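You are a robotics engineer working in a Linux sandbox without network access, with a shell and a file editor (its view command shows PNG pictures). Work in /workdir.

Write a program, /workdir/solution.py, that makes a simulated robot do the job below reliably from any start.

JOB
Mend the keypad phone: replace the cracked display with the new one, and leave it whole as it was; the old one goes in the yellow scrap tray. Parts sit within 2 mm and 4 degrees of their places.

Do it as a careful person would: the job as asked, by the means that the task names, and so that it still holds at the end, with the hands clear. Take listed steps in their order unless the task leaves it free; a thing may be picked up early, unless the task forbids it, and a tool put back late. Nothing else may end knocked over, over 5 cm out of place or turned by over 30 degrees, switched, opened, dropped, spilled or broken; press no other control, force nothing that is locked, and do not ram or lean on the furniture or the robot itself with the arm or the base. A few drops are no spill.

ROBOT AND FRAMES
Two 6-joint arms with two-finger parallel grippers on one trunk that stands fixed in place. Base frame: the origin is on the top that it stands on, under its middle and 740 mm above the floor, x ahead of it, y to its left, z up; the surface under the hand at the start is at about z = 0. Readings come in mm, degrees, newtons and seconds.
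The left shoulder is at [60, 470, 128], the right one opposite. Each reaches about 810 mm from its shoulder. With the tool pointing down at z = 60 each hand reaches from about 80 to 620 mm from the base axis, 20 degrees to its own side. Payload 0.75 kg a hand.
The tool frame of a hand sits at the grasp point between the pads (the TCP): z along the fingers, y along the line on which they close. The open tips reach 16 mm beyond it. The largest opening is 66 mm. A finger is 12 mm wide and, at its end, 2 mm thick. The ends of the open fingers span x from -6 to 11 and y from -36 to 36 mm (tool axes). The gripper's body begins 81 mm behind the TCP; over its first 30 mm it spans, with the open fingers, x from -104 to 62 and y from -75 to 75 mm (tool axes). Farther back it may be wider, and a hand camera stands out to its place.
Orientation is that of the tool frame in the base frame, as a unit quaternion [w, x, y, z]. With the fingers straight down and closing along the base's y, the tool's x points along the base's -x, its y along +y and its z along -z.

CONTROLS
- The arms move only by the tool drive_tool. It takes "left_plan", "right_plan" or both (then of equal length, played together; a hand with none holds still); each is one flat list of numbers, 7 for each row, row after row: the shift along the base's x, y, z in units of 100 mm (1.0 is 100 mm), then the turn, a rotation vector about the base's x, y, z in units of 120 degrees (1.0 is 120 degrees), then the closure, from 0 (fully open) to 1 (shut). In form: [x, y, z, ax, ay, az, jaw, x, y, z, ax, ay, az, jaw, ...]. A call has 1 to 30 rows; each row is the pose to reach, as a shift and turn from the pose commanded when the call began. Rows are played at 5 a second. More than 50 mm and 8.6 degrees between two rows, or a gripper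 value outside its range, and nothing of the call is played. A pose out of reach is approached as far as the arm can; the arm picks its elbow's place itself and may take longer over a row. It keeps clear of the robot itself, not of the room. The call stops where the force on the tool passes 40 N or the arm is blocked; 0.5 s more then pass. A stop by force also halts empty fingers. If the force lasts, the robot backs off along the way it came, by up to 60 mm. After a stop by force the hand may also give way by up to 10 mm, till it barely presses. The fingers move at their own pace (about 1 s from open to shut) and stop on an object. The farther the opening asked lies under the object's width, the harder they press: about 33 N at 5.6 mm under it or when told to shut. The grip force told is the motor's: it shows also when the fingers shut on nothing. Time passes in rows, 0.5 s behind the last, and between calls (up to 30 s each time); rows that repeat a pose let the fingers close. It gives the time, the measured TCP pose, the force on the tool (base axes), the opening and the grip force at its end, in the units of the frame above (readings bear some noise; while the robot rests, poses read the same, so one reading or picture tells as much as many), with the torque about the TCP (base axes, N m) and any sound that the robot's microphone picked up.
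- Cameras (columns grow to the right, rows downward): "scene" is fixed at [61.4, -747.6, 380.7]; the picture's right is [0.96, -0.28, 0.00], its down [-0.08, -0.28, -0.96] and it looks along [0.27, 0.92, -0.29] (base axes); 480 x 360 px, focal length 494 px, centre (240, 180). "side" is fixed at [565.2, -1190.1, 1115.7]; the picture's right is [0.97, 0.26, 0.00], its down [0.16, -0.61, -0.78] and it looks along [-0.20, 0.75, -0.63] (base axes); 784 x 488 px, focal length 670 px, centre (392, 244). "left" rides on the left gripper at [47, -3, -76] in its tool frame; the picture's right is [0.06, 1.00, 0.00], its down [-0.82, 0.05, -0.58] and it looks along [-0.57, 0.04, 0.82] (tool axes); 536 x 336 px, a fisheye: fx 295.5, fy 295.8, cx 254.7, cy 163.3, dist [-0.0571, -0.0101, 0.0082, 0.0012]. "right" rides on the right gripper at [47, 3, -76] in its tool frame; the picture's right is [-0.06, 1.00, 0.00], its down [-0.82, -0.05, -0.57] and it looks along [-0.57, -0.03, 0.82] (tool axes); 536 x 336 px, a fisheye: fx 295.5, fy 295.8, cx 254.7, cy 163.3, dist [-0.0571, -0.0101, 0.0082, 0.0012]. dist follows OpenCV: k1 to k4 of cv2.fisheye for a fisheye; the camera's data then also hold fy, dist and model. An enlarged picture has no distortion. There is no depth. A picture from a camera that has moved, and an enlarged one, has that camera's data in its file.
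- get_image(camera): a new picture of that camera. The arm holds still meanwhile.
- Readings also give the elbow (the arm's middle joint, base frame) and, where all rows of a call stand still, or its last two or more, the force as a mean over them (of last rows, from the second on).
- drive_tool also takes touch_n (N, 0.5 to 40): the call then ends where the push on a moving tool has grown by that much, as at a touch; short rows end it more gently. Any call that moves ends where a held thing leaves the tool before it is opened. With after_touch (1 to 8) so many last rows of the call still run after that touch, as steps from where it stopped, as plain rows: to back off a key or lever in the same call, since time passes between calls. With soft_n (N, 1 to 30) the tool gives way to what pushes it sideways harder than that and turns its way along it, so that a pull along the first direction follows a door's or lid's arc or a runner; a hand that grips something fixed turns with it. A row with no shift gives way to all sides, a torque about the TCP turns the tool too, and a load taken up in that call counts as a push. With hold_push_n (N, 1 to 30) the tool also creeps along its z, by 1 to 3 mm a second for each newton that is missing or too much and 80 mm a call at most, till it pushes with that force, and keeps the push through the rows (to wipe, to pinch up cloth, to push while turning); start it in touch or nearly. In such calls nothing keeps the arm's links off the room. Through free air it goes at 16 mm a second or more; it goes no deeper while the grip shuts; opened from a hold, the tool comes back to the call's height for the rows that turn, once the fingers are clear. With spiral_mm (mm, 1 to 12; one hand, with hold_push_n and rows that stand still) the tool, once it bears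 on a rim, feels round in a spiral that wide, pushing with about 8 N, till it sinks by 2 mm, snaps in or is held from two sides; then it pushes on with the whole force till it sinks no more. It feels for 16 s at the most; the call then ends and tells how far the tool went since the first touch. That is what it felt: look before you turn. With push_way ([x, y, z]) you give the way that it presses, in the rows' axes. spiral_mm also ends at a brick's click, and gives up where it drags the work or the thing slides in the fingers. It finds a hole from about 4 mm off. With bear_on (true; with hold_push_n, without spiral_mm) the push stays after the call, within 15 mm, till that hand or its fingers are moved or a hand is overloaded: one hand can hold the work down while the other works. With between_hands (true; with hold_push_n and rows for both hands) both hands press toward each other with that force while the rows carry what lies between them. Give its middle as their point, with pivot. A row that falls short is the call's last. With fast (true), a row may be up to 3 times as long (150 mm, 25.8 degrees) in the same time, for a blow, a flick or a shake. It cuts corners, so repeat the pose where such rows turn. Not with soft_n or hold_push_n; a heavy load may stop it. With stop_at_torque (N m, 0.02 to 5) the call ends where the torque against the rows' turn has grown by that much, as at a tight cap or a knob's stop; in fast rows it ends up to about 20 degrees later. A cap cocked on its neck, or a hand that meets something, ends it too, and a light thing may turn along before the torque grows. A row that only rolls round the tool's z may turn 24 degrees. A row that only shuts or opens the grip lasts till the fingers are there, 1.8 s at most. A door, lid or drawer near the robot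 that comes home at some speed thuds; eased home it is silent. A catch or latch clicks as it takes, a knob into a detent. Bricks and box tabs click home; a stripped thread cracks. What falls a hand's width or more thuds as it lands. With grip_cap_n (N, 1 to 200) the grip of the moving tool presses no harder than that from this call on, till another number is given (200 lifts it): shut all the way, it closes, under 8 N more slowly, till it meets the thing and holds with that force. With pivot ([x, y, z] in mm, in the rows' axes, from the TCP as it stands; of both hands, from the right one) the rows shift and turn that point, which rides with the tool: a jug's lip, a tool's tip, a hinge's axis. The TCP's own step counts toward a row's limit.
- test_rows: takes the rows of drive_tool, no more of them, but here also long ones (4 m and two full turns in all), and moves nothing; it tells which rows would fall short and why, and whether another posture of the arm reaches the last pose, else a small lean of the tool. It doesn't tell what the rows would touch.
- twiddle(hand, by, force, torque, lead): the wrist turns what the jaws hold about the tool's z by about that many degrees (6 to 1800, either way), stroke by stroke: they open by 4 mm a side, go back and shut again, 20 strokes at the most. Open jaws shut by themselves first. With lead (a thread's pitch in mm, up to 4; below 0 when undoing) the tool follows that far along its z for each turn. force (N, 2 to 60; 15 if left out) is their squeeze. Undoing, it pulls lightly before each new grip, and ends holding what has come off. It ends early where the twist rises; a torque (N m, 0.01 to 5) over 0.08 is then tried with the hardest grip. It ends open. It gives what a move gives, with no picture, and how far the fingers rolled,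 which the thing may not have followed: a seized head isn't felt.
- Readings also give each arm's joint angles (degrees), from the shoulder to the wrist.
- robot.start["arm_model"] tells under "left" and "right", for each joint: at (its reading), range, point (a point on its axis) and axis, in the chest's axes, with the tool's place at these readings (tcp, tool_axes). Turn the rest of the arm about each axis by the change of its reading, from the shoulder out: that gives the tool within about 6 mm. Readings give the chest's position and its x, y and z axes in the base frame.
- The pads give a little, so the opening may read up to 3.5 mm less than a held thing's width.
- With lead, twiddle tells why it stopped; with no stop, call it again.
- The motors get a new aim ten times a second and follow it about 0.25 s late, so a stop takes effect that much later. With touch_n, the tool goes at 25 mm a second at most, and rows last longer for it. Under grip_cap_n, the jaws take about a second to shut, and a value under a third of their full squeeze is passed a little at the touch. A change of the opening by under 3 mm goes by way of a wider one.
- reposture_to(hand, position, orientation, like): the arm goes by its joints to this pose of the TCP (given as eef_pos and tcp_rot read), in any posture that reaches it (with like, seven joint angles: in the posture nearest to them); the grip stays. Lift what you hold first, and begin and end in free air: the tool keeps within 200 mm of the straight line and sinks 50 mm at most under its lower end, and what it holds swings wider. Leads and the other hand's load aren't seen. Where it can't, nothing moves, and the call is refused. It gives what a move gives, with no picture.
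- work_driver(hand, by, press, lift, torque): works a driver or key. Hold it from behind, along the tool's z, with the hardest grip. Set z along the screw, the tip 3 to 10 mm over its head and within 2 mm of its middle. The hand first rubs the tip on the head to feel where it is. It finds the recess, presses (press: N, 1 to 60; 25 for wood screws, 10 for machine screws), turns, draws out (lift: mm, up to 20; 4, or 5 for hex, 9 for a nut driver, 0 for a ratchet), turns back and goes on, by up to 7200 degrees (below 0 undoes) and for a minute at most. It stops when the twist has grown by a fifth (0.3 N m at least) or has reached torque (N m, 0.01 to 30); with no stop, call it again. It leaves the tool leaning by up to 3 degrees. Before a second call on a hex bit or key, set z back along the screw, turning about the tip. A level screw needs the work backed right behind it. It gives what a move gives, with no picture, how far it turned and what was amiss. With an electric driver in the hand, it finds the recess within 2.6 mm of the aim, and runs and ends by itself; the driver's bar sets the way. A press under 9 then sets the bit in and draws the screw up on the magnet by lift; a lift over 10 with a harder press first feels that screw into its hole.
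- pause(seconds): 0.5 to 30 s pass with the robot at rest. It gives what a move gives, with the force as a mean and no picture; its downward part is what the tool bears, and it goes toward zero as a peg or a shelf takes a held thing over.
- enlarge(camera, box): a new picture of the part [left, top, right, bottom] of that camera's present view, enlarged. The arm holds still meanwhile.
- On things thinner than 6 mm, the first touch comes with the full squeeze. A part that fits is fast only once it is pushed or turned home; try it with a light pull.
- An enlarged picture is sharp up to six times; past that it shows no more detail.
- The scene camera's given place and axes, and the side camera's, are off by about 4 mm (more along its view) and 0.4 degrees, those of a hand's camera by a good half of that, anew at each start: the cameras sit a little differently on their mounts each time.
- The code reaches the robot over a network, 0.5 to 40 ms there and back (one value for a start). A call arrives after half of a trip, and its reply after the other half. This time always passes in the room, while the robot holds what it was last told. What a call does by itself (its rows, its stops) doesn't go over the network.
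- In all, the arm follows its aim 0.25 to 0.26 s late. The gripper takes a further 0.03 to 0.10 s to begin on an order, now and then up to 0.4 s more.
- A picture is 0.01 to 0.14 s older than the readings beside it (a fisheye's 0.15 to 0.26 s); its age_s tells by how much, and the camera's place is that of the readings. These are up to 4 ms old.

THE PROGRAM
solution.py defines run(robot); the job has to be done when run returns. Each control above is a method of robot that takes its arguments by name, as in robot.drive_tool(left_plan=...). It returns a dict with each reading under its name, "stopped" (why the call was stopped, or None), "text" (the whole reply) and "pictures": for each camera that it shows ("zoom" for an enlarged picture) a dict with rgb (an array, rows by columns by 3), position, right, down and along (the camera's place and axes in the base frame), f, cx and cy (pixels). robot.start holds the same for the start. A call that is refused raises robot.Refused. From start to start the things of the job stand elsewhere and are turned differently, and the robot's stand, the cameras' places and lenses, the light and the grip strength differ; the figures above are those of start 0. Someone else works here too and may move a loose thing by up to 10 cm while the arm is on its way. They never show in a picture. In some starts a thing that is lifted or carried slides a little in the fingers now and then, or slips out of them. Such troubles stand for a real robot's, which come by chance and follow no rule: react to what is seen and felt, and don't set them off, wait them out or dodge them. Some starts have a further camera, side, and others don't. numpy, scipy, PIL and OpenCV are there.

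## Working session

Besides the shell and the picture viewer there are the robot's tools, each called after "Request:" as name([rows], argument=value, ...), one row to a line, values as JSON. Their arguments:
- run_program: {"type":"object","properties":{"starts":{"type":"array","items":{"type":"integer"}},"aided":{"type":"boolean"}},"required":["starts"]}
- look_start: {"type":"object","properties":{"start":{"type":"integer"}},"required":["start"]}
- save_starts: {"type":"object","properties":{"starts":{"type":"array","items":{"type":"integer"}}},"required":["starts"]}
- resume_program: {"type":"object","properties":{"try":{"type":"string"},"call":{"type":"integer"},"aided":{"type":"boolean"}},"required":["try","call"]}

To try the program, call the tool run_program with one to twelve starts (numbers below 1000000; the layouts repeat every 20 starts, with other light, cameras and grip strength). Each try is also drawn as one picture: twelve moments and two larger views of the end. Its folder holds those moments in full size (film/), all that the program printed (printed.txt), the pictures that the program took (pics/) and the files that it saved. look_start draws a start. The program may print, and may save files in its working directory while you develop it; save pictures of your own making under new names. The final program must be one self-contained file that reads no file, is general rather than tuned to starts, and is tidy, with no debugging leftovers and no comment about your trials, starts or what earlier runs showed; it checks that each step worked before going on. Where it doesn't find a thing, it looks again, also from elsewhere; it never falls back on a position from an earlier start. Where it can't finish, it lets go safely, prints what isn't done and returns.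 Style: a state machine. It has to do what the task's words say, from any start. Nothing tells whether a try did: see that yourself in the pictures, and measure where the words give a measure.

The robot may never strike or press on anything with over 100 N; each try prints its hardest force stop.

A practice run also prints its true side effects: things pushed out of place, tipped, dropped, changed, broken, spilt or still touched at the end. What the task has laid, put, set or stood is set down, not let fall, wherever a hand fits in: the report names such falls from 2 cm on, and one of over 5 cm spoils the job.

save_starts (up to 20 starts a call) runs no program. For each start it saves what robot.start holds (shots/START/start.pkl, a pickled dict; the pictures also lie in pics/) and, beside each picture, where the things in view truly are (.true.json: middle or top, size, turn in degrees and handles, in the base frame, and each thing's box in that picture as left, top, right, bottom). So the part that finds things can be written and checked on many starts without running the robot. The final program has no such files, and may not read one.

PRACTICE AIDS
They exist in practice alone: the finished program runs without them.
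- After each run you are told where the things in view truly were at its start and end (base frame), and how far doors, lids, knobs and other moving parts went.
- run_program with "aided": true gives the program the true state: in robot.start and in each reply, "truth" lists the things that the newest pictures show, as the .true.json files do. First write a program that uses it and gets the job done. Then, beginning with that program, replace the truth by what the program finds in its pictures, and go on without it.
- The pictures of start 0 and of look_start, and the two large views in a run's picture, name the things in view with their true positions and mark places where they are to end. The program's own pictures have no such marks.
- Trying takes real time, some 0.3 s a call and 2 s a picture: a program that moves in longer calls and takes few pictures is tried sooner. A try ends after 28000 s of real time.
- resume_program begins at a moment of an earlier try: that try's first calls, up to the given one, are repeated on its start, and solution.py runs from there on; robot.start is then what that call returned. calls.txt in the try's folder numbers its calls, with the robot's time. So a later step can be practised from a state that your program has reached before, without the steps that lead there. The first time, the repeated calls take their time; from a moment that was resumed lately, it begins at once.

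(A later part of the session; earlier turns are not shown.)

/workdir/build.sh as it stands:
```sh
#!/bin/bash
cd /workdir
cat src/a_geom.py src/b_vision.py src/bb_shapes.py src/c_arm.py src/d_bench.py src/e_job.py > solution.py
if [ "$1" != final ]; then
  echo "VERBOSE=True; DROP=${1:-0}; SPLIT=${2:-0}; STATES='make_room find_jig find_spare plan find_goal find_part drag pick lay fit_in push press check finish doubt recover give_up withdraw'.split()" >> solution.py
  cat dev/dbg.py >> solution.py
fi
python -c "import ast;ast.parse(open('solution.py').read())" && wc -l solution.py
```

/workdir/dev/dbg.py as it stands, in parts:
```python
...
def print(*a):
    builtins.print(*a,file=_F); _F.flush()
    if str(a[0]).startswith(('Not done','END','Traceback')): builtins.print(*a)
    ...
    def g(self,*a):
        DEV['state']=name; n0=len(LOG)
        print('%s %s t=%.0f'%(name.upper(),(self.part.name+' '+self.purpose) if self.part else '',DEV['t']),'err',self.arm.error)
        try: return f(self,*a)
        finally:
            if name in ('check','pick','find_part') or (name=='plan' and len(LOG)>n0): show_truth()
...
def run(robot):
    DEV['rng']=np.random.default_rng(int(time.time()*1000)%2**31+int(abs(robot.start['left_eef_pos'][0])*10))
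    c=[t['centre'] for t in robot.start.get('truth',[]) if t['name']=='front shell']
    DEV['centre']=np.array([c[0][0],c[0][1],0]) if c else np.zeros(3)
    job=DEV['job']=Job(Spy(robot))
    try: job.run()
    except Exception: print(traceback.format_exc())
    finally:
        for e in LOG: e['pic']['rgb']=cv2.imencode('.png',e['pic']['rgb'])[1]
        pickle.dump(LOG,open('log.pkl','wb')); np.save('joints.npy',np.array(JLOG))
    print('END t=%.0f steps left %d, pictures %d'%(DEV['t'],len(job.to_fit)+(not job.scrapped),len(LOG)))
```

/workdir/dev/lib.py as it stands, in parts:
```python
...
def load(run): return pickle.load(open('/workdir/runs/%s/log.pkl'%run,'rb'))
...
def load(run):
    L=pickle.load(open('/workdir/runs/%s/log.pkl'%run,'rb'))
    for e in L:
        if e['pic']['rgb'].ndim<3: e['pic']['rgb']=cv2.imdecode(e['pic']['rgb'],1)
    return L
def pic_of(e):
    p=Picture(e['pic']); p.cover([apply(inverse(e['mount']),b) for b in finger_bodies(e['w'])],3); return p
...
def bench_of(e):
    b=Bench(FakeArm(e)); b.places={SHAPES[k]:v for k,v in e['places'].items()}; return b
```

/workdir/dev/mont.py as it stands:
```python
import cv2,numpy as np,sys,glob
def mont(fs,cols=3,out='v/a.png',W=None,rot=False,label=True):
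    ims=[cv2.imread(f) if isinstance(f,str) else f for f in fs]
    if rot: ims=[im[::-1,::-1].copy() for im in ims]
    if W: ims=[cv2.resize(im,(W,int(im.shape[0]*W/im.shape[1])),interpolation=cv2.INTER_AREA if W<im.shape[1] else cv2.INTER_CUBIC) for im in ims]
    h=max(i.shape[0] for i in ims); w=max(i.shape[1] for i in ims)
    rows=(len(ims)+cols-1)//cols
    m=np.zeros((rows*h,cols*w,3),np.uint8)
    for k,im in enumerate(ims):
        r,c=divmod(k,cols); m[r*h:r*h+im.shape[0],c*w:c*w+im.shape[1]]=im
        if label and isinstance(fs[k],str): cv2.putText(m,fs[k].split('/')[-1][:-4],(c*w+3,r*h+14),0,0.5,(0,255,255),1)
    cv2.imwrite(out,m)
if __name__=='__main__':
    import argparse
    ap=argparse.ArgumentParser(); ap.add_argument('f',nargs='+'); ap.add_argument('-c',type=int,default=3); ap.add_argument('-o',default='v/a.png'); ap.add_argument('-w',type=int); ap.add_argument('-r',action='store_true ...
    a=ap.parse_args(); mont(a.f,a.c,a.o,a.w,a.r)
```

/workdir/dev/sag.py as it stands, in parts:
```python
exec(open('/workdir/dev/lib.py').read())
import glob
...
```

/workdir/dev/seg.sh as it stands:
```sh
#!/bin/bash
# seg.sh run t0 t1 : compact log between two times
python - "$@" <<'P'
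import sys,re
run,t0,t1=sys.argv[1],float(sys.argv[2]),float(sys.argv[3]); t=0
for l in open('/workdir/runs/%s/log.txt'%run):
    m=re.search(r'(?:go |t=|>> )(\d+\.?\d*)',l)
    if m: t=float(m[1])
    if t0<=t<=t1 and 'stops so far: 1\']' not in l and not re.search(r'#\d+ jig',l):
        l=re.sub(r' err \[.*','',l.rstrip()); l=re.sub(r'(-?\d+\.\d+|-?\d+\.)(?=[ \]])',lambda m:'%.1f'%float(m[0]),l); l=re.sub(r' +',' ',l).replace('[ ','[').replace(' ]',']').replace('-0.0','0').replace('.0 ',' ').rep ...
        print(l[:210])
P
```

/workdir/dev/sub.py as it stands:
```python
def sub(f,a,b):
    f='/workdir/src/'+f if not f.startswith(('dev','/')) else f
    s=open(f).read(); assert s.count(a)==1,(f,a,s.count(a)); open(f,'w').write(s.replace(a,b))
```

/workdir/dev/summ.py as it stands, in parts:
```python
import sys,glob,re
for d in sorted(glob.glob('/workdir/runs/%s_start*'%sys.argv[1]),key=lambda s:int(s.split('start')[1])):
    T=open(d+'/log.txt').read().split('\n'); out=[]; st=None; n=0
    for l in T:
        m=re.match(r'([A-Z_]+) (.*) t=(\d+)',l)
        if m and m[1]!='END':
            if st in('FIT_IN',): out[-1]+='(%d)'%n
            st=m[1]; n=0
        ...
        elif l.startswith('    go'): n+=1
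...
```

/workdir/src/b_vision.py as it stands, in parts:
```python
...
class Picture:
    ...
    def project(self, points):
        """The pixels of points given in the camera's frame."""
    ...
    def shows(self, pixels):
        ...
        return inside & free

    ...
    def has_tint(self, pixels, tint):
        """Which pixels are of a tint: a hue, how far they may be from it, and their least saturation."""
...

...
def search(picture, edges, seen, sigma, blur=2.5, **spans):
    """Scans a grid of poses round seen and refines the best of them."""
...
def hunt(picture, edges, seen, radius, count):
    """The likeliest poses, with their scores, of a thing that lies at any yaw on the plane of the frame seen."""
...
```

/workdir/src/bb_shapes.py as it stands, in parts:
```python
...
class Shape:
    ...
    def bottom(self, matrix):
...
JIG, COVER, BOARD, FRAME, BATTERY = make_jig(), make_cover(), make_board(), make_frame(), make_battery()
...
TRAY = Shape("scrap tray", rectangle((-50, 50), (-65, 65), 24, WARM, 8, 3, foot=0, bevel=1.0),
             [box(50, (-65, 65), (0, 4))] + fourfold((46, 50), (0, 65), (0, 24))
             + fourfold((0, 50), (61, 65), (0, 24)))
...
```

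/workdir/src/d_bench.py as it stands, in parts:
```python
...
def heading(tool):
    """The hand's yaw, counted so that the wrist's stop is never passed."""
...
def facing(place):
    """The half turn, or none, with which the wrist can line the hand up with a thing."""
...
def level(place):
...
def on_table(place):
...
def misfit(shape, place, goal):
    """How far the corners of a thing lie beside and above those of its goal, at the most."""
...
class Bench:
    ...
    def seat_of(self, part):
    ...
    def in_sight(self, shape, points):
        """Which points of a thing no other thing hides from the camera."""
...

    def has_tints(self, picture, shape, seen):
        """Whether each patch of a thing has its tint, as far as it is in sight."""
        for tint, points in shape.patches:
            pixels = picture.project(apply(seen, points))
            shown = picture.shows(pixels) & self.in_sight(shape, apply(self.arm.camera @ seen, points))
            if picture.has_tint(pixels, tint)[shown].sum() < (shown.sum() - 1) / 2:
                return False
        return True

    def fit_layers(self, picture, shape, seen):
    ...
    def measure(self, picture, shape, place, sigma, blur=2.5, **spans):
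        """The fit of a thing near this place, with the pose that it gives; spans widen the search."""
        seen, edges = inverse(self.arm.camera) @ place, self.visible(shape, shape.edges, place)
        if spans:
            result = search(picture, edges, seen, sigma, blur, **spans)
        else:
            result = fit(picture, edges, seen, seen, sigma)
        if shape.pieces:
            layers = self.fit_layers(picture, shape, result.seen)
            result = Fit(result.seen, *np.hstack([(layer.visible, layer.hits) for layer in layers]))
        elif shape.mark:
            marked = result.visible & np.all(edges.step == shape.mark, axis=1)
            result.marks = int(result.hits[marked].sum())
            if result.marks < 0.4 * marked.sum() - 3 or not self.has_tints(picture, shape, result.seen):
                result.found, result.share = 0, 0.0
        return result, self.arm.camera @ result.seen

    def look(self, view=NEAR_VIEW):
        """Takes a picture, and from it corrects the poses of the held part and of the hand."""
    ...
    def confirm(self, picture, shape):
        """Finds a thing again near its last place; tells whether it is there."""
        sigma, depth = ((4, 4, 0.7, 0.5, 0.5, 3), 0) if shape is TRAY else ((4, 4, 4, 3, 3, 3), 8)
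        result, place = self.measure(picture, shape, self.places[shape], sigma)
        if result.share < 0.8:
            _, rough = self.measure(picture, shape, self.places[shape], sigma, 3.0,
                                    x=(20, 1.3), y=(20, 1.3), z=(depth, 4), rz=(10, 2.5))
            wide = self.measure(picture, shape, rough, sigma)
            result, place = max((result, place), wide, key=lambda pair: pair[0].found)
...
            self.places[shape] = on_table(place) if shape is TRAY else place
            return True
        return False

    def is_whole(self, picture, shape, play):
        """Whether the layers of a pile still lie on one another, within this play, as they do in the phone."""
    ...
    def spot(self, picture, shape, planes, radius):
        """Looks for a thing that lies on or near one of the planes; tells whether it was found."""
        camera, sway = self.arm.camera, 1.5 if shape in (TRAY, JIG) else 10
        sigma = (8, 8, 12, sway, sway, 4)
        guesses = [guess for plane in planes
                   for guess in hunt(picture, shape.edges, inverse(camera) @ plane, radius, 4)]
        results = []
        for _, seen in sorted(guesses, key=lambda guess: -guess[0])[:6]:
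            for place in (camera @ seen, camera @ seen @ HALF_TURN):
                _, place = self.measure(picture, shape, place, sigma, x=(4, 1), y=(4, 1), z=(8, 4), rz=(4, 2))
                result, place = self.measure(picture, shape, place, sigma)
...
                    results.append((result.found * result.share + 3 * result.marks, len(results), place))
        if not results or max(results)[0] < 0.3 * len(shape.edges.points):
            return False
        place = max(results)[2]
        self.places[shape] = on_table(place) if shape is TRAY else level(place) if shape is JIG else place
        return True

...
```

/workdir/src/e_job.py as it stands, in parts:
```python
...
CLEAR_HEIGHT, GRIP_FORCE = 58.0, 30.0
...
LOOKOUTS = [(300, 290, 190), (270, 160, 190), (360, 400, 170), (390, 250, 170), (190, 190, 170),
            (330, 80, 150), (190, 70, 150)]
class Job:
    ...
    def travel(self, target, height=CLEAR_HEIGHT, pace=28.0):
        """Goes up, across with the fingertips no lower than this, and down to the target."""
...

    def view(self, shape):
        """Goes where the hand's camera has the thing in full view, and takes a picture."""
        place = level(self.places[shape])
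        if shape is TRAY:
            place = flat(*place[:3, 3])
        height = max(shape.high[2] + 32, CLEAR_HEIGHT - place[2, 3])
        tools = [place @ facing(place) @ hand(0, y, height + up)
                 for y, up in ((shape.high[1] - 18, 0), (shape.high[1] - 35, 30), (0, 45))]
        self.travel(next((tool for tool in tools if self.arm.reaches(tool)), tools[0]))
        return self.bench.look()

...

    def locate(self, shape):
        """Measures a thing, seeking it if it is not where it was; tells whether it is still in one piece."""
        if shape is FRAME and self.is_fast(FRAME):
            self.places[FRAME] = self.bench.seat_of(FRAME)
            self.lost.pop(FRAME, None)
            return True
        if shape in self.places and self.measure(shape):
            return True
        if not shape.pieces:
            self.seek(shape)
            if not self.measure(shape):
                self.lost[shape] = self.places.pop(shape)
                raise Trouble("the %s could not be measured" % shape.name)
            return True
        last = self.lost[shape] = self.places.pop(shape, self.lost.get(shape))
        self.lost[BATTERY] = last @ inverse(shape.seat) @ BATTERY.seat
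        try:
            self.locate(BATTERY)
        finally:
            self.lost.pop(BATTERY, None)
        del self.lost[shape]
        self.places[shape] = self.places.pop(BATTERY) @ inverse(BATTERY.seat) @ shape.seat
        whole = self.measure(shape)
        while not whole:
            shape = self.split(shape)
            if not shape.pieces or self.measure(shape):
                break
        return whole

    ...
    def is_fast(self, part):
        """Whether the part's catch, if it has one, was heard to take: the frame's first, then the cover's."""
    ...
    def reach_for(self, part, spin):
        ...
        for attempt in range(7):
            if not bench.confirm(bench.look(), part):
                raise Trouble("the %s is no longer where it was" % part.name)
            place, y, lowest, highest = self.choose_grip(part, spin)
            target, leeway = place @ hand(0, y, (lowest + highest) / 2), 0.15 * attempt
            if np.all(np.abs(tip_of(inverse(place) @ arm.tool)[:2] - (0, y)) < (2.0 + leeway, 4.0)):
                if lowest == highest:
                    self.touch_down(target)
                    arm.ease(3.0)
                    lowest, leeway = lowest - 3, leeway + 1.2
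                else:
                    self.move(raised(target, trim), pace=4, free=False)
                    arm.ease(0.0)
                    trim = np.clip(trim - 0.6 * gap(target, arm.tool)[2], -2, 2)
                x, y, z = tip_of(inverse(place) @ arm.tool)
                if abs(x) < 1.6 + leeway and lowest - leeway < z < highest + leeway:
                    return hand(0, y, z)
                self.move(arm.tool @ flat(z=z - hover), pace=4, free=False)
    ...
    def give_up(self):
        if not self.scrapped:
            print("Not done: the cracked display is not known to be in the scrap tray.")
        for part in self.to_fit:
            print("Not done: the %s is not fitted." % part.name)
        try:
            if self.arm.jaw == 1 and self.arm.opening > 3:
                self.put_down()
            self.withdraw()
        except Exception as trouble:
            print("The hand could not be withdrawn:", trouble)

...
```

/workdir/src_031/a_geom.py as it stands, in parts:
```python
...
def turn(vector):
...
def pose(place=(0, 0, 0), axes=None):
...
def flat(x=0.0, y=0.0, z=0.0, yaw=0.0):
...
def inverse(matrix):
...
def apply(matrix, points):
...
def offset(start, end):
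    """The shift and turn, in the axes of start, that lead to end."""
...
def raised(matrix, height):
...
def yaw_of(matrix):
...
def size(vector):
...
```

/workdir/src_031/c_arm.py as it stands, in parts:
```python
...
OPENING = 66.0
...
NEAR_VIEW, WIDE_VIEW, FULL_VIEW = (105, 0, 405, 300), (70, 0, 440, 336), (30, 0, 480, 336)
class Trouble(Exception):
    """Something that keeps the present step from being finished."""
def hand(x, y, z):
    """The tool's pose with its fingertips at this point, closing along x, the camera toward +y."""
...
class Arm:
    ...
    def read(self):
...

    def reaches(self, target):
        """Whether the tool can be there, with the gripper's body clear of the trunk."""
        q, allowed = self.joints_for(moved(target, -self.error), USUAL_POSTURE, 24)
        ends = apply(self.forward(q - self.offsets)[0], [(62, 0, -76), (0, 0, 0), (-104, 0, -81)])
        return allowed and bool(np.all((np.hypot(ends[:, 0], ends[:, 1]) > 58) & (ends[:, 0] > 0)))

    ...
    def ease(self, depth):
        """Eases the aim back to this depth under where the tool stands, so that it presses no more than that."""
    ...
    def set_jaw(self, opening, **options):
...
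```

```bash
cd /workdir && cp -r src src_033 && cat > /tmp/e.py <<'E'
exec(open('dev/sub.py').read())
s=open('src/e_job.py').read()
a=s.index('    def view(self, shape):'); b=s.index('    def locate(self, shape):')
s=s[:a]+'''    def viewpoint(self, shape):
        """The hand's pose from which its camera has the thing in full view, if the arm reaches one."""
        place = flat(*self.places[TRAY][:3, 3]) if shape is TRAY else level(self.places[shape])
        height = max(shape.high[2] + 32, CLEAR_HEIGHT - place[2, 3])
        tools = [place @ facing(place) @ hand(0, y, height + up)
                 for y, up in ((shape.high[1] - 18, 0), (shape.high[1] - 35, 30), (0, 45))]
        return next((tool for bend in (24, 12) for tool in tools if self.arm.reaches(tool, bend)), None)

    def measure(self, shape):
        """Measures a thing from close by; tells whether it lies, whole, about where it was expected."""
        for _ in range(3):
            before, tool = self.places[shape], self.viewpoint(shape)
            if tool is None:
                return False
            self.travel(tool)
            picture = self.bench.look()
            if not self.bench.confirm(picture, shape):
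                return False
            if misfit(shape, self.places[shape], before)[0] < 8:
                break
        return self.bench.is_whole(picture, shape, 1.8)

    def lookouts(self, shape):
        """The hand's poses to look for a thing from, each with the planes and the radius to search.

        The first ones lie round its last place, where it may have fallen and lie aslant.
        """
        if shape in self.lost:
            spin = level(self.lost[shape]) @ facing(self.lost[shape])
            for along, back, yaw in ((0, 45, 0), (-60, 45, 0), (0, 35, -90), (60, 45, 0), (0, 35, 90)):
                centre = flat(*apply(spin, (0, along, 0))[:2], 0, yaw_of(spin))
                tool = centre @ flat(yaw=yaw) @ hand(0, back, 100)
                planes = [raised(centre, z) for z in (1, 14, 27)]
                planes += [raised(centre, z) @ pose(axes=turn((pitch, 0, 0)))
                           for z in (0, 14, 28) for pitch in (-22, 22, -45, 45)]
                if self.arm.reaches(tool) and -100 < heading(tool) < 150:
                    yield tool, planes[:1 if shape is TRAY else None], 80
        for x, y, z in LOOKOUTS:
            floors = (0,) if shape in (JIG, TRAY) else (2, 18)
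            yield hand(x, y, z), [flat(x, y - 90, floor) for floor in floors], 0.6 * z + 55

    def seek(self, shape):
        """Looks for a thing from one lookout after another, until a close look bears a sighting out."""
        if shape in self.places:
            self.lost[shape] = self.places.pop(shape)
        self.arm.set_jaw(OPENING)
        for tool, planes, radius in self.lookouts(shape):
            self.travel(tool, 100, 35)
            if self.bench.spot(self.bench.look(WIDE_VIEW), shape, planes, radius):
                if shape is JIG or self.measure(shape):
                    self.lost.pop(shape, None)
                    return
                del self.places[shape]
        raise Trouble("the %s was not found" % shape.name)

'''+s[b:]
open('src/e_job.py','w').write(s)
sub('e_job.py','''            self.seek(shape)
            if not self.measure(shape):
                self.lost[shape] = self.places.pop(shape)
                raise Trouble("the %s could not be measured" % shape.name)
            return True
''','''            self.seek(shape)
            return True
''')
sub('e_job.py','''        if shape is FRAME and self.is_fast(FRAME):
            self.places[FRAME] = self.bench.seat_of(FRAME)
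            self.lost.pop(FRAME, None)
            return True
        if shape in self.places and self.measure(shape):
            return True
''','''        latched = shape is FRAME and self.is_fast(FRAME)
        if latched:
            self.places[FRAME] = self.bench.seat_of(FRAME)
        if latched or shape in self.places and self.measure(shape):
            self.lost.pop(shape, None)
            return True
''')
sub('e_job.py','arm.ease(3.0)\n                    lowest','arm.ease(8.0)\n                    lowest')
sub('c_arm.py','''    def reaches(self, target):''','''    def reaches(self, target, bend=24):''')
sub('c_arm.py','USUAL_POSTURE, 24)','USUAL_POSTURE, bend)')
sub('d_bench.py','''        sigma, depth = ((4, 4, 0.7, 0.5, 0.5, 3), 0) if shape is TRAY else ((4, 4, 4, 3, 3, 3), 8)
        result, place = self.measure(picture, shape, self.places[shape], sigma)
        if result.share < 0.8:
            _, rough = self.measure(picture, shape, self.places[shape], sigma, 3.0,
                                    x=(20, 1.3), y=(20, 1.3), z=(depth, 4), rz=(10, 2.5))
            wide = self.measure(picture, shape, rough, sigma)
            result, place = max((result, place), wide, key=lambda pair: pair[0].found)
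        if result.share > (0.8 if shape is TRAY else 0.62) and result.found > 30 and shape.bottom(place) > -8:
''','''        sway, least = (1, 0.75) if shape is TRAY else (3, 0.62)
        sigma = (4, 4, 4, sway, sway, 3)
        result, place = self.measure(picture, shape, self.places[shape], sigma)
        if result.share < 0.85:
            wide = self.measure(picture, shape, self.places[shape], sigma, 3.0,
                                x=(20, 1.3), y=(20, 1.3), z=(8, 4), rz=(10, 2.5))
            fits = (result, place), wide, self.measure(picture, shape, wide[1], sigma)
            result, place = max(fits, key=lambda pair: pair[0].found)
        if result.share > least and result.found > 30 and shape.bottom(place) > -8:
''')
sub('d_bench.py','''    def has_tints(self, picture, shape, seen):
        """Whether each patch of a thing has its tint, as far as it is in sight."""
        for tint, points in shape.patches:
            pixels = picture.project(apply(seen, points))
            shown = picture.shows(pixels) & self.in_sight(shape, apply(self.arm.camera @ seen, points))
            if picture.has_tint(pixels, tint)[shown].sum() < (shown.sum() - 1) / 2:
                return False
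        return True
''','''    def has_tints(self, picture, shape, seen, least):
        """Whether each patch of a thing has its tint where it is in sight, and at least at so many points."""
        for tint, points in shape.patches:
            pixels = picture.project(apply(seen, points))
            shown = picture.shows(pixels) & self.in_sight(shape, apply(self.arm.camera @ seen, points))
            if picture.has_tint(pixels, tint)[shown].sum() < max((shown.sum() - 1) / 2, least):
                return False
        return True
''')
sub('d_bench.py','self.has_tints(picture, shape, result.seen):','self.has_tints(picture, shape, result.seen, 0):')
sub('d_bench.py','''                if result.share > 0.6 and -18 < shape.bottom(place) < 45 and (result.marks > 6 or not shape.mark):
''','''                known = (result.marks > 6 or not shape.mark) and self.has_tints(picture, shape, result.seen, 1)
                if known and result.share > 0.6 and -18 < shape.bottom(place) < 45:
''')
sub('d_bench.py','guess[0])[:6]:','guess[0])[:8]:')
E
python /tmp/e.py && cat > /tmp/r.py <<'E'
exec(open('dev/lib.py').read())
import glob,time
# replay: tray confirms, and the battery searches
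for run,i in (('033_start0',24),('033_start18',22),('033_start18',17)):
    e=load(run)[i]; b=bench_of(e); p=pic_of(e); J=b.places[JIG]
    centre=on_table(b.arm.tool@inverse(hand(0,45,100)))
    planes = [raised(centre, z) for z in (1, 14, 27)]+[raised(centre, z) @ pose(axes=turn((pitch, 0, 0))) for z in (0, 14, 28) for pitch in (-22, 22, -45, 45)]
    t=time.time(); ok=b.spot(p,BATTERY,planes,80); print(run,i,ok,ok and offset(J,b.places[BATTERY]),round(time.time()-t,1))
out=[]
for d in sorted(glob.glob('runs/03[0-3]_*')):
    L=load(d[5:]); S=[t for l in L for t in (l['truth'] or []) if t['name']=='front shell']
    for i,e in enumerate(L):
        if 'scrap tray' in e['places'] and any(f['name']=='scrap tray' for f in e['fits']):
            b=bench_of(e); T=[t for t in e['truth'] if t['name']=='scrap tray']; sh=[]
            m=b.measure; b.measure=lambda *a,**k:(lambda r:(sh.append(r[0].share),r)[1])(m(*a,**k))
            ok=b.confirm(pic_of(e),TRAY)
            out.append('%s:%d %.2f d%.1f'%(d[5:].replace('_start','/'),ok,max(sh),size(offset(b.places[JIG],b.places[TRAY])[:2]-np.array(T[0]['centre'][:2])+S[0]['centre'][:2])))
print(' | '.join(out))
E
python /tmp/r.py
```

```text
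033_start0 24 True [ 3.97  3.38 30.3  -0.3  -0.13 90.55] 8.1
033_start18 22 False False 7.8
033_start18 17 False False 7.4
030/10:1 0.97 d1.1 | 030/10:1 0.97 d1.1 | 030/10:1 0.97 d1.2 | 030/10:1 0.97 d1.9 | 030/2:1 0.97 d3.8 | 030/2:1 0.96 d4.3 | 030/4:1 0.97 d2.4 | 030/4:1 0.98 d2.8 | 030/5:1 0.97 d2.3 | 030/5:1 0.97 d2.7 | 030/6:1 0.97 d1.1 | 030/6:1 0.97 d1.3 | 030/9:1 0.97 d1.4 | 030/9:1 0.97 d1.7 | 031/11:1 0.97 d1.4 | 031/11:1 0.97 d1.9 | 031/12:1 0.99 d1.3 | 031/13:1 0.97 d1.2 | 031/15:1 0.84 d0.8 | 031/15:1 0.85 d1.1 | 031/16:1 0.99 d3.5 | 031/16:1 0.98 d3.3 | 031/18:1 0.98 d1.1 | 031/22:1 0.97 d3.1 | 031/23:1 0.97 d2.0 | 031/23:1 0.97 d1.8 | 031/23:1 0.97 d2.2 | 031/23:1 0.97 d2.1 | 031/23:1 0.97 d1.9 | 031/23:1 0.97 d1.9 | 031/23:1 0.97 d2.0 | 031/23:1 0.97 d2.2 | 031/23:1 0.97 d2.6 | 032/14:0 0.52 d17.6 | 032/14:1 0.98 d1.5 | 032/14:1 0.98 d1.6 | 032/17:1 0.97 d1.5 | 032/17:1 0.97 d2.3 | 032/19:1 0.99 d2.2 | 032/19:1 0.97 d1.4 | 033/12:1 0.97 d1.2 | 033/12:1 0.97 d1.2 | 033/13:1 0.97 d0.8 | 033/13:1 0.98 d0.9 | 033/13:1 0.98 d1.5 | 033/14:1 0.97 d0.7 | 033/14:1 0.98 d1.3 | 033/14:1 0.98 d1.5 | 033/18:1 0.98 d1.7 | 033/18:1 0.98 d1.9 | 033/18:1 0.98 d2.1 | 033/18:1 0.98 d1.7 | 033/18:1 0.98 d1.8 | 033/18:1 0.98 d1.9 | 033/18:1 0.98 d1.9 | 033/18:1 0.98 d2.1 | 033/19:1 0.99 d1.3 | 033/19:1 0.98 d1.5 | 033/22:1 0.98 d2.9 | 033/22:1 0.97 d3.3 | 033/23:1 0.98 d1.9 | 033/23:1 0.97 d2.9
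```

```bash
cd /workdir && cat > /tmp/r.py <<'E'
exec(open('dev/lib.py').read())
for run,i in (('033_start18',22),('033_start18',17)):
    e=load(run)[i]; b=bench_of(e); p=pic_of(e); J=b.places[JIG]; cam=b.arm.camera
    centre=on_table(b.arm.tool@inverse(hand(0,45,100)))
    print(offset(J,centre),[(t['name'],np.array(t['centre'])-(313,80,0),t['yaw']+90,t['tilt']) for t in e['truth'] if 'batt' in t['name']])
    for r in (80,110):
        print([(round(g[0],1),offset(J,cam@g[1])[[0,1,5]]) for g in hunt(p,BATTERY.edges,inverse(cam)@raised(centre,27),r,4)])
E
python /tmp/r.py; dev/seg.sh 033_start18 118 150 | grep -v '#'
```

```text
[-68.35   1.52   0.     0.     0.    90.02] [('block battery', array([19.,  0., 31.]), 87.0, 0), ('battery frame', array([17.,  0., 29.]), 87.0, 0), ('battery cover', array([-106.,   68.,    7.]), 90.0, 0)]
[(np.float32(69.4), array([ -6.34, -34.96,  -9.98])), (np.float32(66.7), array([ -3.34, -25.96, 174.02])), (np.float32(63.9), array([-3.36, 28.04,  6.02])), (np.float32(62.5), array([  2.66, -37.96, -93.98]))]
[(np.float32(100.4), array([22.15,  1.05, 86.02])), (np.float32(84.2), array([ 29.65,  -0.45, -93.98])), (np.float32(69.4), array([ -6.34, -34.96,  -9.98])), (np.float32(66.7), array([ -3.34, -25.96, 174.02]))]
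[-66.78  -1.45   0.     0.     0.    89.91] [('block battery', array([19.,  0., 31.]), 87.0, 0), ('battery frame', array([17.,  0., 29.]), 87.0, 0), ('battery cover', array([-106.,   68.,    7.]), 90.0, 0)]
[(np.float32(69.9), array([ -6.33, -35.04, -10.09])), (np.float32(66.4), array([ -3.31, -26.05, 173.91])), (np.float32(64.7), array([-3.23, 27.95,  5.91])), (np.float32(64.4), array([  1.17, -38.05, -94.09]))]
[(np.float32(100.4), array([20.73,  0.92, 85.91])), (np.float32(83.8), array([ 28.23,  -0.59, -94.09])), (np.float32(69.9), array([ -6.33, -35.04, -10.09])), (np.float32(66.4), array([ -3.31, -26.05, 173.91]))]
 >> 118 ['heard: pop']
 go 118 [-0.1 -12.7 37.8] miss [-0.3 0.5 -2.7 0.4 0.2 0] F [-0.2 0.1 -2.3] w 40.0
 whole board wit True
 T: new display [-30, 190, 14] y0 t0; circuit board [0, 1, 41] y0 t0; block battery [0, -19, 43] y0 t0; battery frame [0, -17, 41] y0 t0; battery cover [-106, 68, 7] y90 t0; scrap tray [105, 215, 12] y0 t0
LAY board with frame and battery aside t=118
 go 119.7 [-0.2 -12.3 38.8] miss [-0.1 -0.2 -0.6 0.2 0.1 0] F [-0.4 1.3 -2.7] w 40.0
 >> 119.7 ['DROP row 17']
 go 126.7 [-92.2 -0.1 38.8] miss [18.6 -0.3 -1.6 -0.1 0.3 0] F [1.4 -3.5 -1.3] w 0.0
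Setback: the board with frame and battery left the fingers
RECOVER board with frame and battery aside t=127
 go 128.8 [-73.6 0 58] miss [-0.2 -0.4 -0.3 0.1 0.3 0] F [-0.3 0.2 -1.9] w 0.0
PLAN board with frame and battery aside t=129
 go 133.1 [-111.8 0.1 100] miss [0.3 -1.2 -0.1 -0.1 0.1 -0.1] F [0.9 -0.4 -1.3] w 65.6
 go 142.7 [-107.3 3.1 99.9] miss [1.1 0.5 0.4 -0.1 -0.3 0.1] F [0.1 0.2 0.1] w 65.6
 go 147.3 [-3.4 8 58] miss [1 0.5 1.2 -0.4 -0.1 0.2] F [-3.4 3.1 -0.5] w 65.6
 T: new display [-30, 190, 14] y0 t0; circuit board [-1, 1, 29] y87 t0; block battery [19, 0, 31] y87 t0; battery frame [17, 0, 29] y87 t0; battery cover [-106, 68, 7] y90 t0; cracked display [0, 26, 24] y0 t0;
Setback: the battery could not be measured
RECOVER board with frame and battery aside t=147
PLAN board with frame and battery aside t=147
```

```bash
cd /workdir && ./build.sh 3 0
```

```text
1666 solution.py
```

Request:
run_program(starts=[0,18,1,3,7,8,15,16], aided=true)

```text
start 0: the program ran to its end; ended at 788 s after 414 calls; force stops 0; side effects: none; picture: runs/034_start0/film.png
truly, at the start (base frame, mm): new display middle [233.0, 170.0, 14.0], turned -90.0 degrees; front shell middle [263.0, -20.0, 24.0], turned -90.0 degrees; battery cover middle [263.0, -20.0, 29.0], turned -90.0 degrees; yellow scrap tray top [368.0, 195.0, 4.0], turned 90.0 degrees; scrap tray middle [368.0, 195.0, 12.0], turned -90.0 degrees; leaflet middle [580.0, -48.0, 133.0], turned -86.0 degrees; wide camera middle [335.0, -435.0, 15.0], turned -90.0 degrees; loudspeaker middle [279.0, -435.0, 15.0], turned -90.0 degrees; card reader middle [391.0, -435.0, 15.0], turned -90.0 degrees; headphone socket middle [223.0, -435.0, 16.0], turned -90.0 degrees; zoom camera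 middle [335.0, -493.0, 15.0], turned -90.0 degrees; camera bezel middle [391.0, -493.0, 15.0], turned -90.0 degrees; vibration motor middle [279.0, -493.0, 15.0], turned -90.0 degrees; small parts board middle [316.0, -493.0, 7.0], turned -90.0 degrees
truly, at the end (base frame, mm): new display middle [263.0, 6.0, 24.0], turned -90.0 degrees; front shell middle [263.0, -20.0, 24.0], turned -90.0 degrees; battery cover middle [263.0, -20.0, 29.0], turned -90.0 degrees; cracked display middle [367.0, 195.0, 6.0], turned -90.0 degrees; yellow scrap tray top [368.0, 195.0, 4.0], turned 90.0 degrees; scrap tray middle [368.0, 195.0, 12.0], turned -90.0 degrees; wide camera middle [335.0, -435.0, 15.0], turned -90.0 degrees; loudspeaker middle [279.0, -435.0, 15.0], turned -90.0 degrees; card reader middle [391.0, -435.0, 15.0], turned -90.0 degrees; headphone socket middle [223.0, -435.0, 16.0], turned -90.0 degrees; zoom camera middle [335.0, -493.0, 15.0], turned -90.0 degrees; vibration motor middle [279.0, -493.0, 15.0], turned -90.0 degrees; camera bezel middle [391.0, -493.0, 15.0], turned -90.0 degrees; small parts board middle [316.0, -493.0, 7.0], turned -90.0 degrees; earpiece middle [223.0, -493.0, 15.0], turned -90.0 degrees; chip shield middle [335.0, -551.0, 15.0], turned -90.0 degrees
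END t=788 steps left 0, pictures 107

start 18: the program ran to its end; ended at 549 s after 302 calls; force stops 0; side effects: none; picture: runs/034_start18/film.png
truly, at the start (base frame, mm): new display middle [283.0, 270.0, 14.0], turned -90.0 degrees; front shell middle [313.0, 80.0, 24.0], turned -90.0 degrees; battery cover middle [313.0, 80.0, 29.0], turned -90.0 degrees; yellow scrap tray top [418.0, 295.0, 4.0], turned 90.0 degrees; scrap tray middle [418.0, 295.0, 12.0], turned -90.0 degrees; leaflet middle [608.0, 107.0, 133.0], turned -85.0 degrees; headphone socket middle [273.0, -335.0, 16.0], turned -90.0 degrees; loudspeaker middle [329.0, -335.0, 15.0], turned -90.0 degrees; wide camera middle [385.0, -335.0, 15.0], turned -90.0 degrees; card reader middle [441.0, -335.0, 15.0], turned -90.0 degrees; earpiece middle [273.0, -393.0, 15.0], turned -90.0 degrees; vibration motor middle [329.0, -393.0, 15.0], turned -90.0 degrees; zoom camera middle [385.0, -393.0, 15.0], turned -90.0 degrees; small parts board middle [366.0, -393.0, 7.0], turned -90.0 degrees
truly, at the end (base frame, mm): new display middle [313.0, 106.0, 24.0], turned -90.0 degrees; front shell middle [313.0, 80.0, 24.0], turned -90.0 degrees; battery cover middle [313.0, 80.0, 29.0], turned -90.0 degrees; cracked display middle [419.0, 295.0, 6.0], turned -90.0 degrees; yellow scrap tray top [419.0, 295.0, 4.0], turned 90.0 degrees; scrap tray middle [419.0, 295.0, 12.0], turned -90.0 degrees; loudspeaker middle [329.0, -335.0, 15.0], turned -90.0 degrees; headphone socket middle [273.0, -335.0, 16.0], turned -90.0 degrees; vibration motor middle [329.0, -393.0, 15.0], turned -90.0 degrees; wide camera middle [385.0, -335.0, 15.0], turned -90.0 degrees; earpiece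 middle [273.0, -393.0, 15.0], turned -90.0 degrees; zoom camera middle [385.0, -393.0, 15.0], turned -90.0 degrees; small parts board middle [366.0, -393.0, 7.0], turned -90.0 degrees; card reader middle [441.0, -335.0, 15.0], turned -90.0 degrees; port board middle [329.0, -451.0, 15.0], turned -90.0 degrees; leaflet middle [608.0, 107.0, 133.0], turned -85.0 degrees
END t=549 steps left 0, pictures 74

start 1: the program ran to its end; ended at 447 s after 252 calls; force stops 0; side effects: none; picture: runs/034_start1/film.png
truly, at the start (base frame, mm): new display middle [233.0, 170.0, 14.0], turned -90.0 degrees; front shell middle [263.0, -20.0, 24.0], turned -90.0 degrees; battery cover middle [263.0, -20.0, 29.0], turned -90.0 degrees; yellow scrap tray top [368.0, 195.0, 4.0], turned 90.0 degrees; leaflet middle [572.0, -68.0, 133.0], turned -84.0 degrees; scrap tray middle [368.0, 195.0, 12.0], turned -90.0 degrees; wide camera middle [335.0, -435.0, 15.0], turned -90.0 degrees; loudspeaker middle [279.0, -435.0, 15.0], turned -90.0 degrees; card reader middle [391.0, -435.0, 15.0], turned -90.0 degrees; headphone socket middle [223.0, -435.0, 16.0], turned -90.0 degrees; zoom camera middle [335.0, -493.0, 15.0], turned -90.0 degrees; vibration motor middle [279.0, -493.0, 15.0], turned -90.0 degrees; camera bezel middle [391.0, -493.0, 15.0], turned -90.0 degrees; small parts board middle [316.0, -493.0, 7.0], turned -90.0 degrees; earpiece middle [223.0, -493.0, 15.0], turned -90.0 degrees
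truly, at the end (base frame, mm): new display middle [263.0, 6.0, 24.0], turned -90.0 degrees; front shell middle [263.0, -20.0, 24.0], turned -90.0 degrees; battery cover middle [263.0, -20.0, 29.0], turned -90.0 degrees; cracked display middle [369.0, 195.0, 6.0], turned -90.0 degrees; yellow scrap tray top [368.0, 195.0, 4.0], turned 90.0 degrees; scrap tray middle [368.0, 195.0, 12.0], turned -90.0 degrees; wide camera middle [335.0, -435.0, 15.0], turned -90.0 degrees; loudspeaker middle [279.0, -435.0, 15.0], turned -90.0 degrees; card reader middle [391.0, -435.0, 15.0], turned -90.0 degrees; headphone socket middle [223.0, -435.0, 16.0], turned -90.0 degrees; zoom camera middle [335.0, -493.0, 15.0], turned -90.0 degrees; vibration motor middle [279.0, -493.0, 15.0], turned -90.0 degrees; camera bezel middle [391.0, -493.0, 15.0], turned -90.0 degrees; small parts board middle [316.0, -493.0, 7.0], turned -90.0 degrees; earpiece middle [223.0, -493.0, 15.0], turned -90.0 degrees; chip shield middle [335.0, -551.0, 15.0], turned -90.0 degrees
END t=447 steps left 0, pictures 64

start 3: the program ran to its end; ended at 1106 s after 571 calls; force stops 0; side effects: none; picture: runs/034_start3/film.png
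truly, at the start (base frame, mm): new display middle [233.0, 270.0, 14.0], turned -90.0 degrees; front shell middle [263.0, 80.0, 24.0], turned -90.0 degrees; battery cover middle [263.0, 80.0, 29.0], turned -90.0 degrees; yellow scrap tray top [368.0, 295.0, 4.0], turned 90.0 degrees; speaker cover middle [403.0, -451.0, 9.0], turned -90.0 degrees; chip shield middle [335.0, -451.0, 15.0], turned -90.0 degrees; camera bezel middle [391.0, -393.0, 15.0], turned -90.0 degrees; zoom camera middle [335.0, -393.0, 15.0], turned -90.0 degrees; port board middle [279.0, -451.0, 15.0], turned -90.0 degrees; small parts board middle [316.0, -393.0, 7.0], turned -90.0 degrees; card reader middle [391.0, -335.0, 15.0], turned -90.0 degrees; vibration motor middle [279.0, -393.0, 15.0], turned -90.0 degrees; wide camera middle [335.0, -335.0, 15.0], turned -90.0 degrees; selfie camera middle [223.0, -451.0, 15.0], turned -90.0 degrees; loudspeaker middle [279.0, -335.0, 15.0], turned -90.0 degrees; earpiece middle [223.0, -393.0, 15.0], turned -90.0 degrees
truly, at the end (base frame, mm): new display middle [263.0, 106.0, 24.0], turned -90.0 degrees; front shell middle [263.0, 80.0, 24.0], turned -90.0 degrees; battery cover middle [263.0, 80.0, 29.0], turned -90.0 degrees; cracked display middle [369.0, 293.0, 6.0], turned -90.0 degrees; yellow scrap tray top [369.0, 295.0, 4.0], turned 90.0 degrees; scrap tray middle [369.0, 295.0, 12.0], turned -90.0 degrees; wide camera middle [335.0, -335.0, 15.0], turned -90.0 degrees; loudspeaker middle [279.0, -335.0, 15.0], turned -90.0 degrees; zoom camera middle [335.0, -393.0, 15.0], turned -90.0 degrees; card reader middle [391.0, -335.0, 15.0], turned -90.0 degrees; vibration motor middle [279.0, -393.0, 15.0], turned -90.0 degrees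; headphone socket middle [223.0, -335.0, 16.0], turned -90.0 degrees; camera bezel middle [391.0, -393.0, 15.0], turned -90.0 degrees; small parts board middle [316.0, -393.0, 7.0], turned -90.0 degrees; earpiece middle [223.0, -393.0, 15.0], turned -90.0 degrees; chip shield middle [335.0, -451.0, 15.0], turned -90.0 degrees
END t=1106 steps left 0, pictures 137

start 7: the program ran to its end; ended at 640 s after 341 calls; force stops 0; side effects: none; picture: runs/034_start7/film.png
truly, at the start (base frame, mm): new display middle [183.0, 220.0, 14.0], turned -85.0 degrees; front shell middle [213.0, 30.0, 24.0], turned -90.0 degrees; battery cover middle [213.0, 30.0, 29.0], turned -90.0 degrees; yellow scrap tray top [318.0, 245.0, 4.0], turned 90.0 degrees; leaflet middle [501.0, 59.0, 133.0], turned -89.0 degrees; scrap tray middle [318.0, 245.0, 12.0], turned -90.0 degrees; card reader middle [341.0, -385.0, 15.0], turned -90.0 degrees; wide camera middle [285.0, -385.0, 15.0], turned -90.0 degrees; loudspeaker middle [229.0, -385.0, 15.0], turned -90.0 degrees
truly, at the end (base frame, mm): new display middle [213.0, 56.0, 24.0], turned -90.0 degrees; front shell middle [213.0, 30.0, 24.0], turned -90.0 degrees; battery cover middle [213.0, 30.0, 29.0], turned -90.0 degrees; cracked display middle [320.0, 243.0, 6.0], turned -90.0 degrees; yellow scrap tray top [319.0, 245.0, 4.0], turned 90.0 degrees; scrap tray middle [319.0, 245.0, 12.0], turned -90.0 degrees; card reader middle [341.0, -385.0, 15.0], turned -90.0 degrees; wide camera middle [285.0, -385.0, 15.0], turned -90.0 degrees; loudspeaker middle [229.0, -385.0, 15.0], turned -90.0 degrees; leaflet middle [501.0, 59.0, 133.0], turned -89.0 degrees; camera bezel middle [341.0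, -443.0, 15.0], turned -90.0 degrees; zoom camera middle [285.0, -443.0, 15.0], turned -90.0 degrees; vibration motor middle [229.0, -443.0, 15.0], turned -90.0 degrees; small parts board middle [266.0, -443.0, 7.0], turned -90.0 degrees; headphone socket middle [173.0, -385.0, 16.0], turned -90.0 degrees; chip shield middle [285.0, -501.0, 15.0], turned -90.0 degrees
END t=640 steps left 0, pictures 89

start 8: the program ran to its end; ended at 1096 s after 584 calls; force stops 0; side effects: none; picture: runs/034_start8/film.png
truly, at the start (base frame, mm): new display middle [283.0, 170.0, 14.0], turned -90.0 degrees; front shell middle [313.0, -20.0, 24.0], turned -90.0 degrees; battery cover middle [313.0, -20.0, 29.0], turned -90.0 degrees; yellow scrap tray top [418.0, 195.0, 4.0], turned 90.0 degrees; scrap tray middle [418.0, 195.0, 12.0], turned -90.0 degrees; leaflet middle [638.0, 88.0, 133.0], turned -91.0 degrees; loudspeaker middle [329.0, -435.0, 15.0], turned -90.0 degrees; wide camera middle [385.0, -435.0, 15.0], turned -90.0 degrees; headphone socket middle [273.0, -435.0, 16.0], turned -90.0 degrees; card reader middle [441.0, -435.0, 15.0], turned -90.0 degrees; vibration motor middle [329.0, -493.0, 15.0], turned -90.0 degrees
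truly, at the end (base frame, mm): new display middle [313.0, 6.0, 24.0], turned -90.0 degrees; front shell middle [313.0, -20.0, 24.0], turned -90.0 degrees; battery cover middle [313.0, -20.0, 29.0], turned -90.0 degrees; cracked display middle [417.0, 194.0, 6.0], turned -90.0 degrees; yellow scrap tray top [419.0, 195.0, 4.0], turned 90.0 degrees; scrap tray middle [419.0, 195.0, 12.0], turned -90.0 degrees; leaflet middle [638.0, 88.0, 133.0], turned -91.0 degrees; loudspeaker middle [329.0, -435.0, 15.0], turned -90.0 degrees; headphone socket middle [273.0, -435.0, 16.0], turned -90.0 degrees; wide camera middle [385.0, -435.0, 15.0], turned -90.0 degrees; vibration motor middle [329.0, -493.0, 15.0], turned -90.0 degrees; earpiece middle [273.0, -493.0, 15.0], turned -90.0 degrees; zoom camera middle [385.0, -493.0, 15.0], turned -90.0 degrees; small parts board middle [366.0, -493.0, 7.0], turned -90.0 degrees; camera bezel middle [441.0, -493.0, 15.0], turned -90.0 degrees; port board middle [329.0, -551.0, 15.0], turned -90.0 degrees
END t=1096 steps left 0, pictures 138

start 15: the program ran to its end; ended at 541 s after 287 calls; force stops 0; side effects: none; picture: runs/034_start15/film.png
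truly, at the start (base frame, mm): new display middle [233.0, 170.0, 14.0], turned -90.0 degrees; front shell middle [263.0, -20.0, 24.0], turned -90.0 degrees; battery cover middle [263.0, -20.0, 29.0], turned -90.0 degrees; yellow scrap tray top [338.0, 136.0, 4.0], turned -13.0 degrees; scrap tray middle [338.0, 136.0, 12.0], turned 167.0 degrees; leaflet middle [566.0, -107.0, 133.0], turned -91.0 degrees; wide camera middle [335.0, -435.0, 15.0], turned -90.0 degrees; loudspeaker middle [279.0, -435.0, 15.0], turned -90.0 degrees; card reader middle [391.0, -435.0, 15.0], turned -90.0 degrees; headphone socket middle [223.0, -435.0, 16.0], turned -90.0 degrees; zoom camera middle [335.0, -493.0, 15.0], turned -90.0 degrees; vibration motor middle [279.0, -493.0, 15.0], turned -90.0 degrees; camera bezel middle [391.0, -493.0, 15.0], turned -90.0 degrees; small parts board middle [316.0, -493.0, 7.0], turned -90.0 degrees
truly, at the end (base frame, mm): new display middle [263.0, 6.0, 24.0], turned -90.0 degrees; front shell middle [263.0, -20.0, 24.0], turned -90.0 degrees; battery cover middle [263.0, -20.0, 29.0], turned -90.0 degrees; cracked display middle [337.0, 135.0, 6.0], turned -90.0 degrees; yellow scrap tray top [338.0, 136.0, 4.0], turned -13.0 degrees; scrap tray middle [338.0, 136.0, 12.0], turned 167.0 degrees; wide camera middle [335.0, -435.0, 15.0], turned -90.0 degrees; loudspeaker middle [279.0, -435.0, 15.0], turned -90.0 degrees; card reader middle [391.0, -435.0, 15.0], turned -90.0 degrees; headphone socket middle [223.0, -435.0, 16.0], turned -90.0 degrees; zoom camera middle [335.0, -493.0, 15.0], turned -90.0 degrees; vibration motor middle [279.0, -493.0, 15.0], turned -90.0 degrees; camera bezel middle [391.0, -493.0, 15.0], turned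 -90.0 degrees; small parts board middle [316.0, -493.0, 7.0], turned -90.0 degrees; earpiece middle [223.0, -493.0, 15.0], turned -90.0 degrees; chip shield middle [335.0, -551.0, 15.0], turned -90.0 degrees
END t=541 steps left 0, pictures 73

start 16: the program ran to its end; ended at 510 s after 277 calls; force stops 0; side effects: none; picture: runs/034_start16/film.png
truly, at the start (base frame, mm): new display middle [183.0, 170.0, 14.0], turned -90.0 degrees; front shell middle [213.0, -20.0, 24.0], turned -90.0 degrees; battery cover middle [213.0, -20.0, 29.0], turned -90.0 degrees; yellow scrap tray top [318.0, 195.0, 4.0], turned 90.0 degrees; leaflet middle [513.0, 64.0, 133.0], turned -88.0 degrees; scrap tray middle [318.0, 195.0, 12.0], turned -90.0 degrees; card reader middle [341.0, -435.0, 15.0], turned -90.0 degrees; wide camera middle [285.0, -435.0, 15.0], turned -90.0 degrees; loudspeaker middle [229.0, -435.0, 15.0], turned -90.0 degrees
truly, at the end (base frame, mm): new display middle [213.0, 6.0, 24.0], turned -90.0 degrees; front shell middle [213.0, -20.0, 24.0], turned -90.0 degrees; battery cover middle [213.0, -20.0, 29.0], turned -90.0 degrees; cracked display middle [318.0, 194.0, 6.0], turned -90.0 degrees; yellow scrap tray top [318.0, 195.0, 4.0], turned 90.0 degrees; scrap tray middle [318.0, 195.0, 12.0], turned -90.0 degrees; leaflet middle [513.0, 64.0, 133.0], turned -88.0 degrees; card reader middle [341.0, -435.0, 15.0], turned -90.0 degrees; wide camera middle [285.0, -435.0, 15.0], turned -90.0 degrees; loudspeaker middle [229.0, -435.0, 15.0], turned -90.0 degrees; camera bezel middle [341.0, -493.0, 15.0], turned -90.0 degrees; zoom camera middle [285.0, -493.0, 15.0], turned -90.0 degrees; headphone socket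 middle [173.0, -435.0, 16.0], turned -90.0 degrees; vibration motor middle [229.0, -493.0, 15.0], turned -90.0 degrees; small parts board middle [266.0, -493.0, 7.0], turned -90.0 degrees; earpiece middle [173.0, -493.0, 15.0], turned -90.0 degrees
END t=510 steps left 0, pictures 72
```

```bash
cd /workdir; python dev/summ.py 034 | cut -c1-1500
```

```text
034_start0 | cov>a@60 <pop> | stack>a@109 <pop> <DROP row 8> **stack left the fingers** | stack>a@158 <DROP row 10> **stack left the fingers** | stack>a@213 <DROP row 2> **stack left the fingers** | stack>a@278 | old>s@340 | new>h@380 fit_in(5) | stack>h@416 fit_in **stack came apart**(3) | pack>a@509 | board>h@568 **Setback: a place is out of the arm's reach** | board>h@577 **Setback: a place is out of the arm's reach** drag | board>h@641 fit_in(7) | pack>h@692 fit_in <snap>(5) | cov>h@732 fit_in <snap>(5) **END t=788 steps left 0, pictures 107**
034_start1 | cov>a@58 <pop> | stack>a@108 <pop> | old>s@170 | new>h@212 fit_in(6) | stack>h@257 fit_in <DROP row 9> **stack left the fingers**(2) | stack>h@304 fit_in(4) <snap> | cov>h@349 fit_in <DROP row 15> **battery cover left the fingers**(2) | cov>h@395 fit_in(7) <snap> **END t=447 steps left 0, pictures 64**
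034_start3 | cov>a@53 <pop> <the held thing left the tool> **battery cover left the fingers** | cov>a@106 | stack>a@156 <pop> <DROP row 18> **stack left the fingers** | stack>a@216 | old>s@278 | new>h@319 fit_in(8) | stack>h@364 fit_in <DROP row 2> **stack left the fingers**(2) | stack>h@411 **fingers did not get down beside the stack** | stack>h@475 **fingers did not get down beside the stack** drag | stack>h@587 **fingers did not get down beside the stack** | stack>h@625 **fingers did not get down beside the stack** drag | stack>h@709 fit_in <DROP row 12> **stack left the fingers**(2) | stack>h@757 fit_in **stack came apart**(3) | pack>a@853 | board>h@926 <the held thing left the tool> **circuit board left the fingers** | board>h@964 fit_in(7) | pack>h@1011 fit_in <snap>(4) | cov>h@1051 fit_in <snap>(7) **END t=1106 steps left 0, pictures 137**
034_start7 | cov>a@56 <pop> | stack>a@109 <pop> | old>s@169 <DROP row 2> **cracked display left the fingers** | old>s@217 <DROP row 2> **cracked display left the fingers** | old>s@270 | new>h@310 fit_in(5) | stack>h@351 fit_in <DROP row 22> **stack left the fingers**(2) | pack>a@425 | board>h@491 fit_in(6) | pack>h@544 fit_in <snap>(4) | cov>h@583 fit_in(8) <snap> **END t=640 steps left 0, pictures 89**
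034_start8 | cov>a@56 <pop> | stack>a@114 <pop> | old>s@198 | new>h@239 fit_in(5) | stack>h@278 fit_in <the held thing left the tool> **stack left the fingers**(1) | stack>h@320 fit_in <DROP row 5> **stack left the fingers**(2) | pack>a@395 **Setback: a place is out of the arm's reach** | pack>a@465 **Setback: a place is out of the arm's reach** | pack>a@565 **Setback: a place is out of the arm's reach** | pack>a@633 **Setback: a place is out of the arm's reach** | pack>a@722 **Setback: a place is out of the arm's reach** | pack>a@788 | board>h@856 fit_in <DROP row 13> **circuit board left the fingers**(2) | board>h@907 fit_in(5) | pack>h@957 fit_in <DROP row 24> **frame with battery left the fingers**(2) | pack>h@1009 fit_in <snap>(4) | cov>h@1042 fit_in(5) <snap> **END t=1096 steps left 0, pictures 138**
034_start15 | cov>a@61 <pop> | stack>a@110 <pop> <DROP row 17> **stack left the fingers** | stack>a@181 | old>s@246 | new>h@286 fit_in(4) | stack>h@329 fit_in <snap>(4) | cov>h@375 fit_in <DROP row 20> **battery cover left the fingers**(2) | cov>h@422 fit_in <DROP row 1> **battery cover left the fingers**(3) | cov>h@467 fit_in(8) <snap> **END t=541 steps left 0, pictures 73**
034_start16 | cov>a@67 <pop> | stack>a@116 <pop> | old>s@179 <DROP row 4> **cracked display left the fingers** | old>s@244 <DROP row 0> **cracked display left the fingers** | old>s@290 | new>h@327 fit_in(5) | stack>h@365 fit_in <DROP row 10> **stack left the fingers**(2) | stack>h@414 fit_in <snap>(6) | cov>h@459 fit_in(5) <snap> **END t=510 steps left 0, pictures 72**
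034_start18 | cov>a@55 <pop> | stack>a@104 <pop> <DROP row 0> **stack left the fingers** | stack>a@152 | old>s@211 <DROP row 1> **cracked display left the fingers** | old>s@260 <DROP row 7> **cracked display left the fingers** drag | old>s@358 | new>h@400 fit_in(4) | stack>h@442 fit_in(5) <snap> | cov>h@498 fit_in <snap>(6) **END t=549 steps left 0, pictures 74**
```

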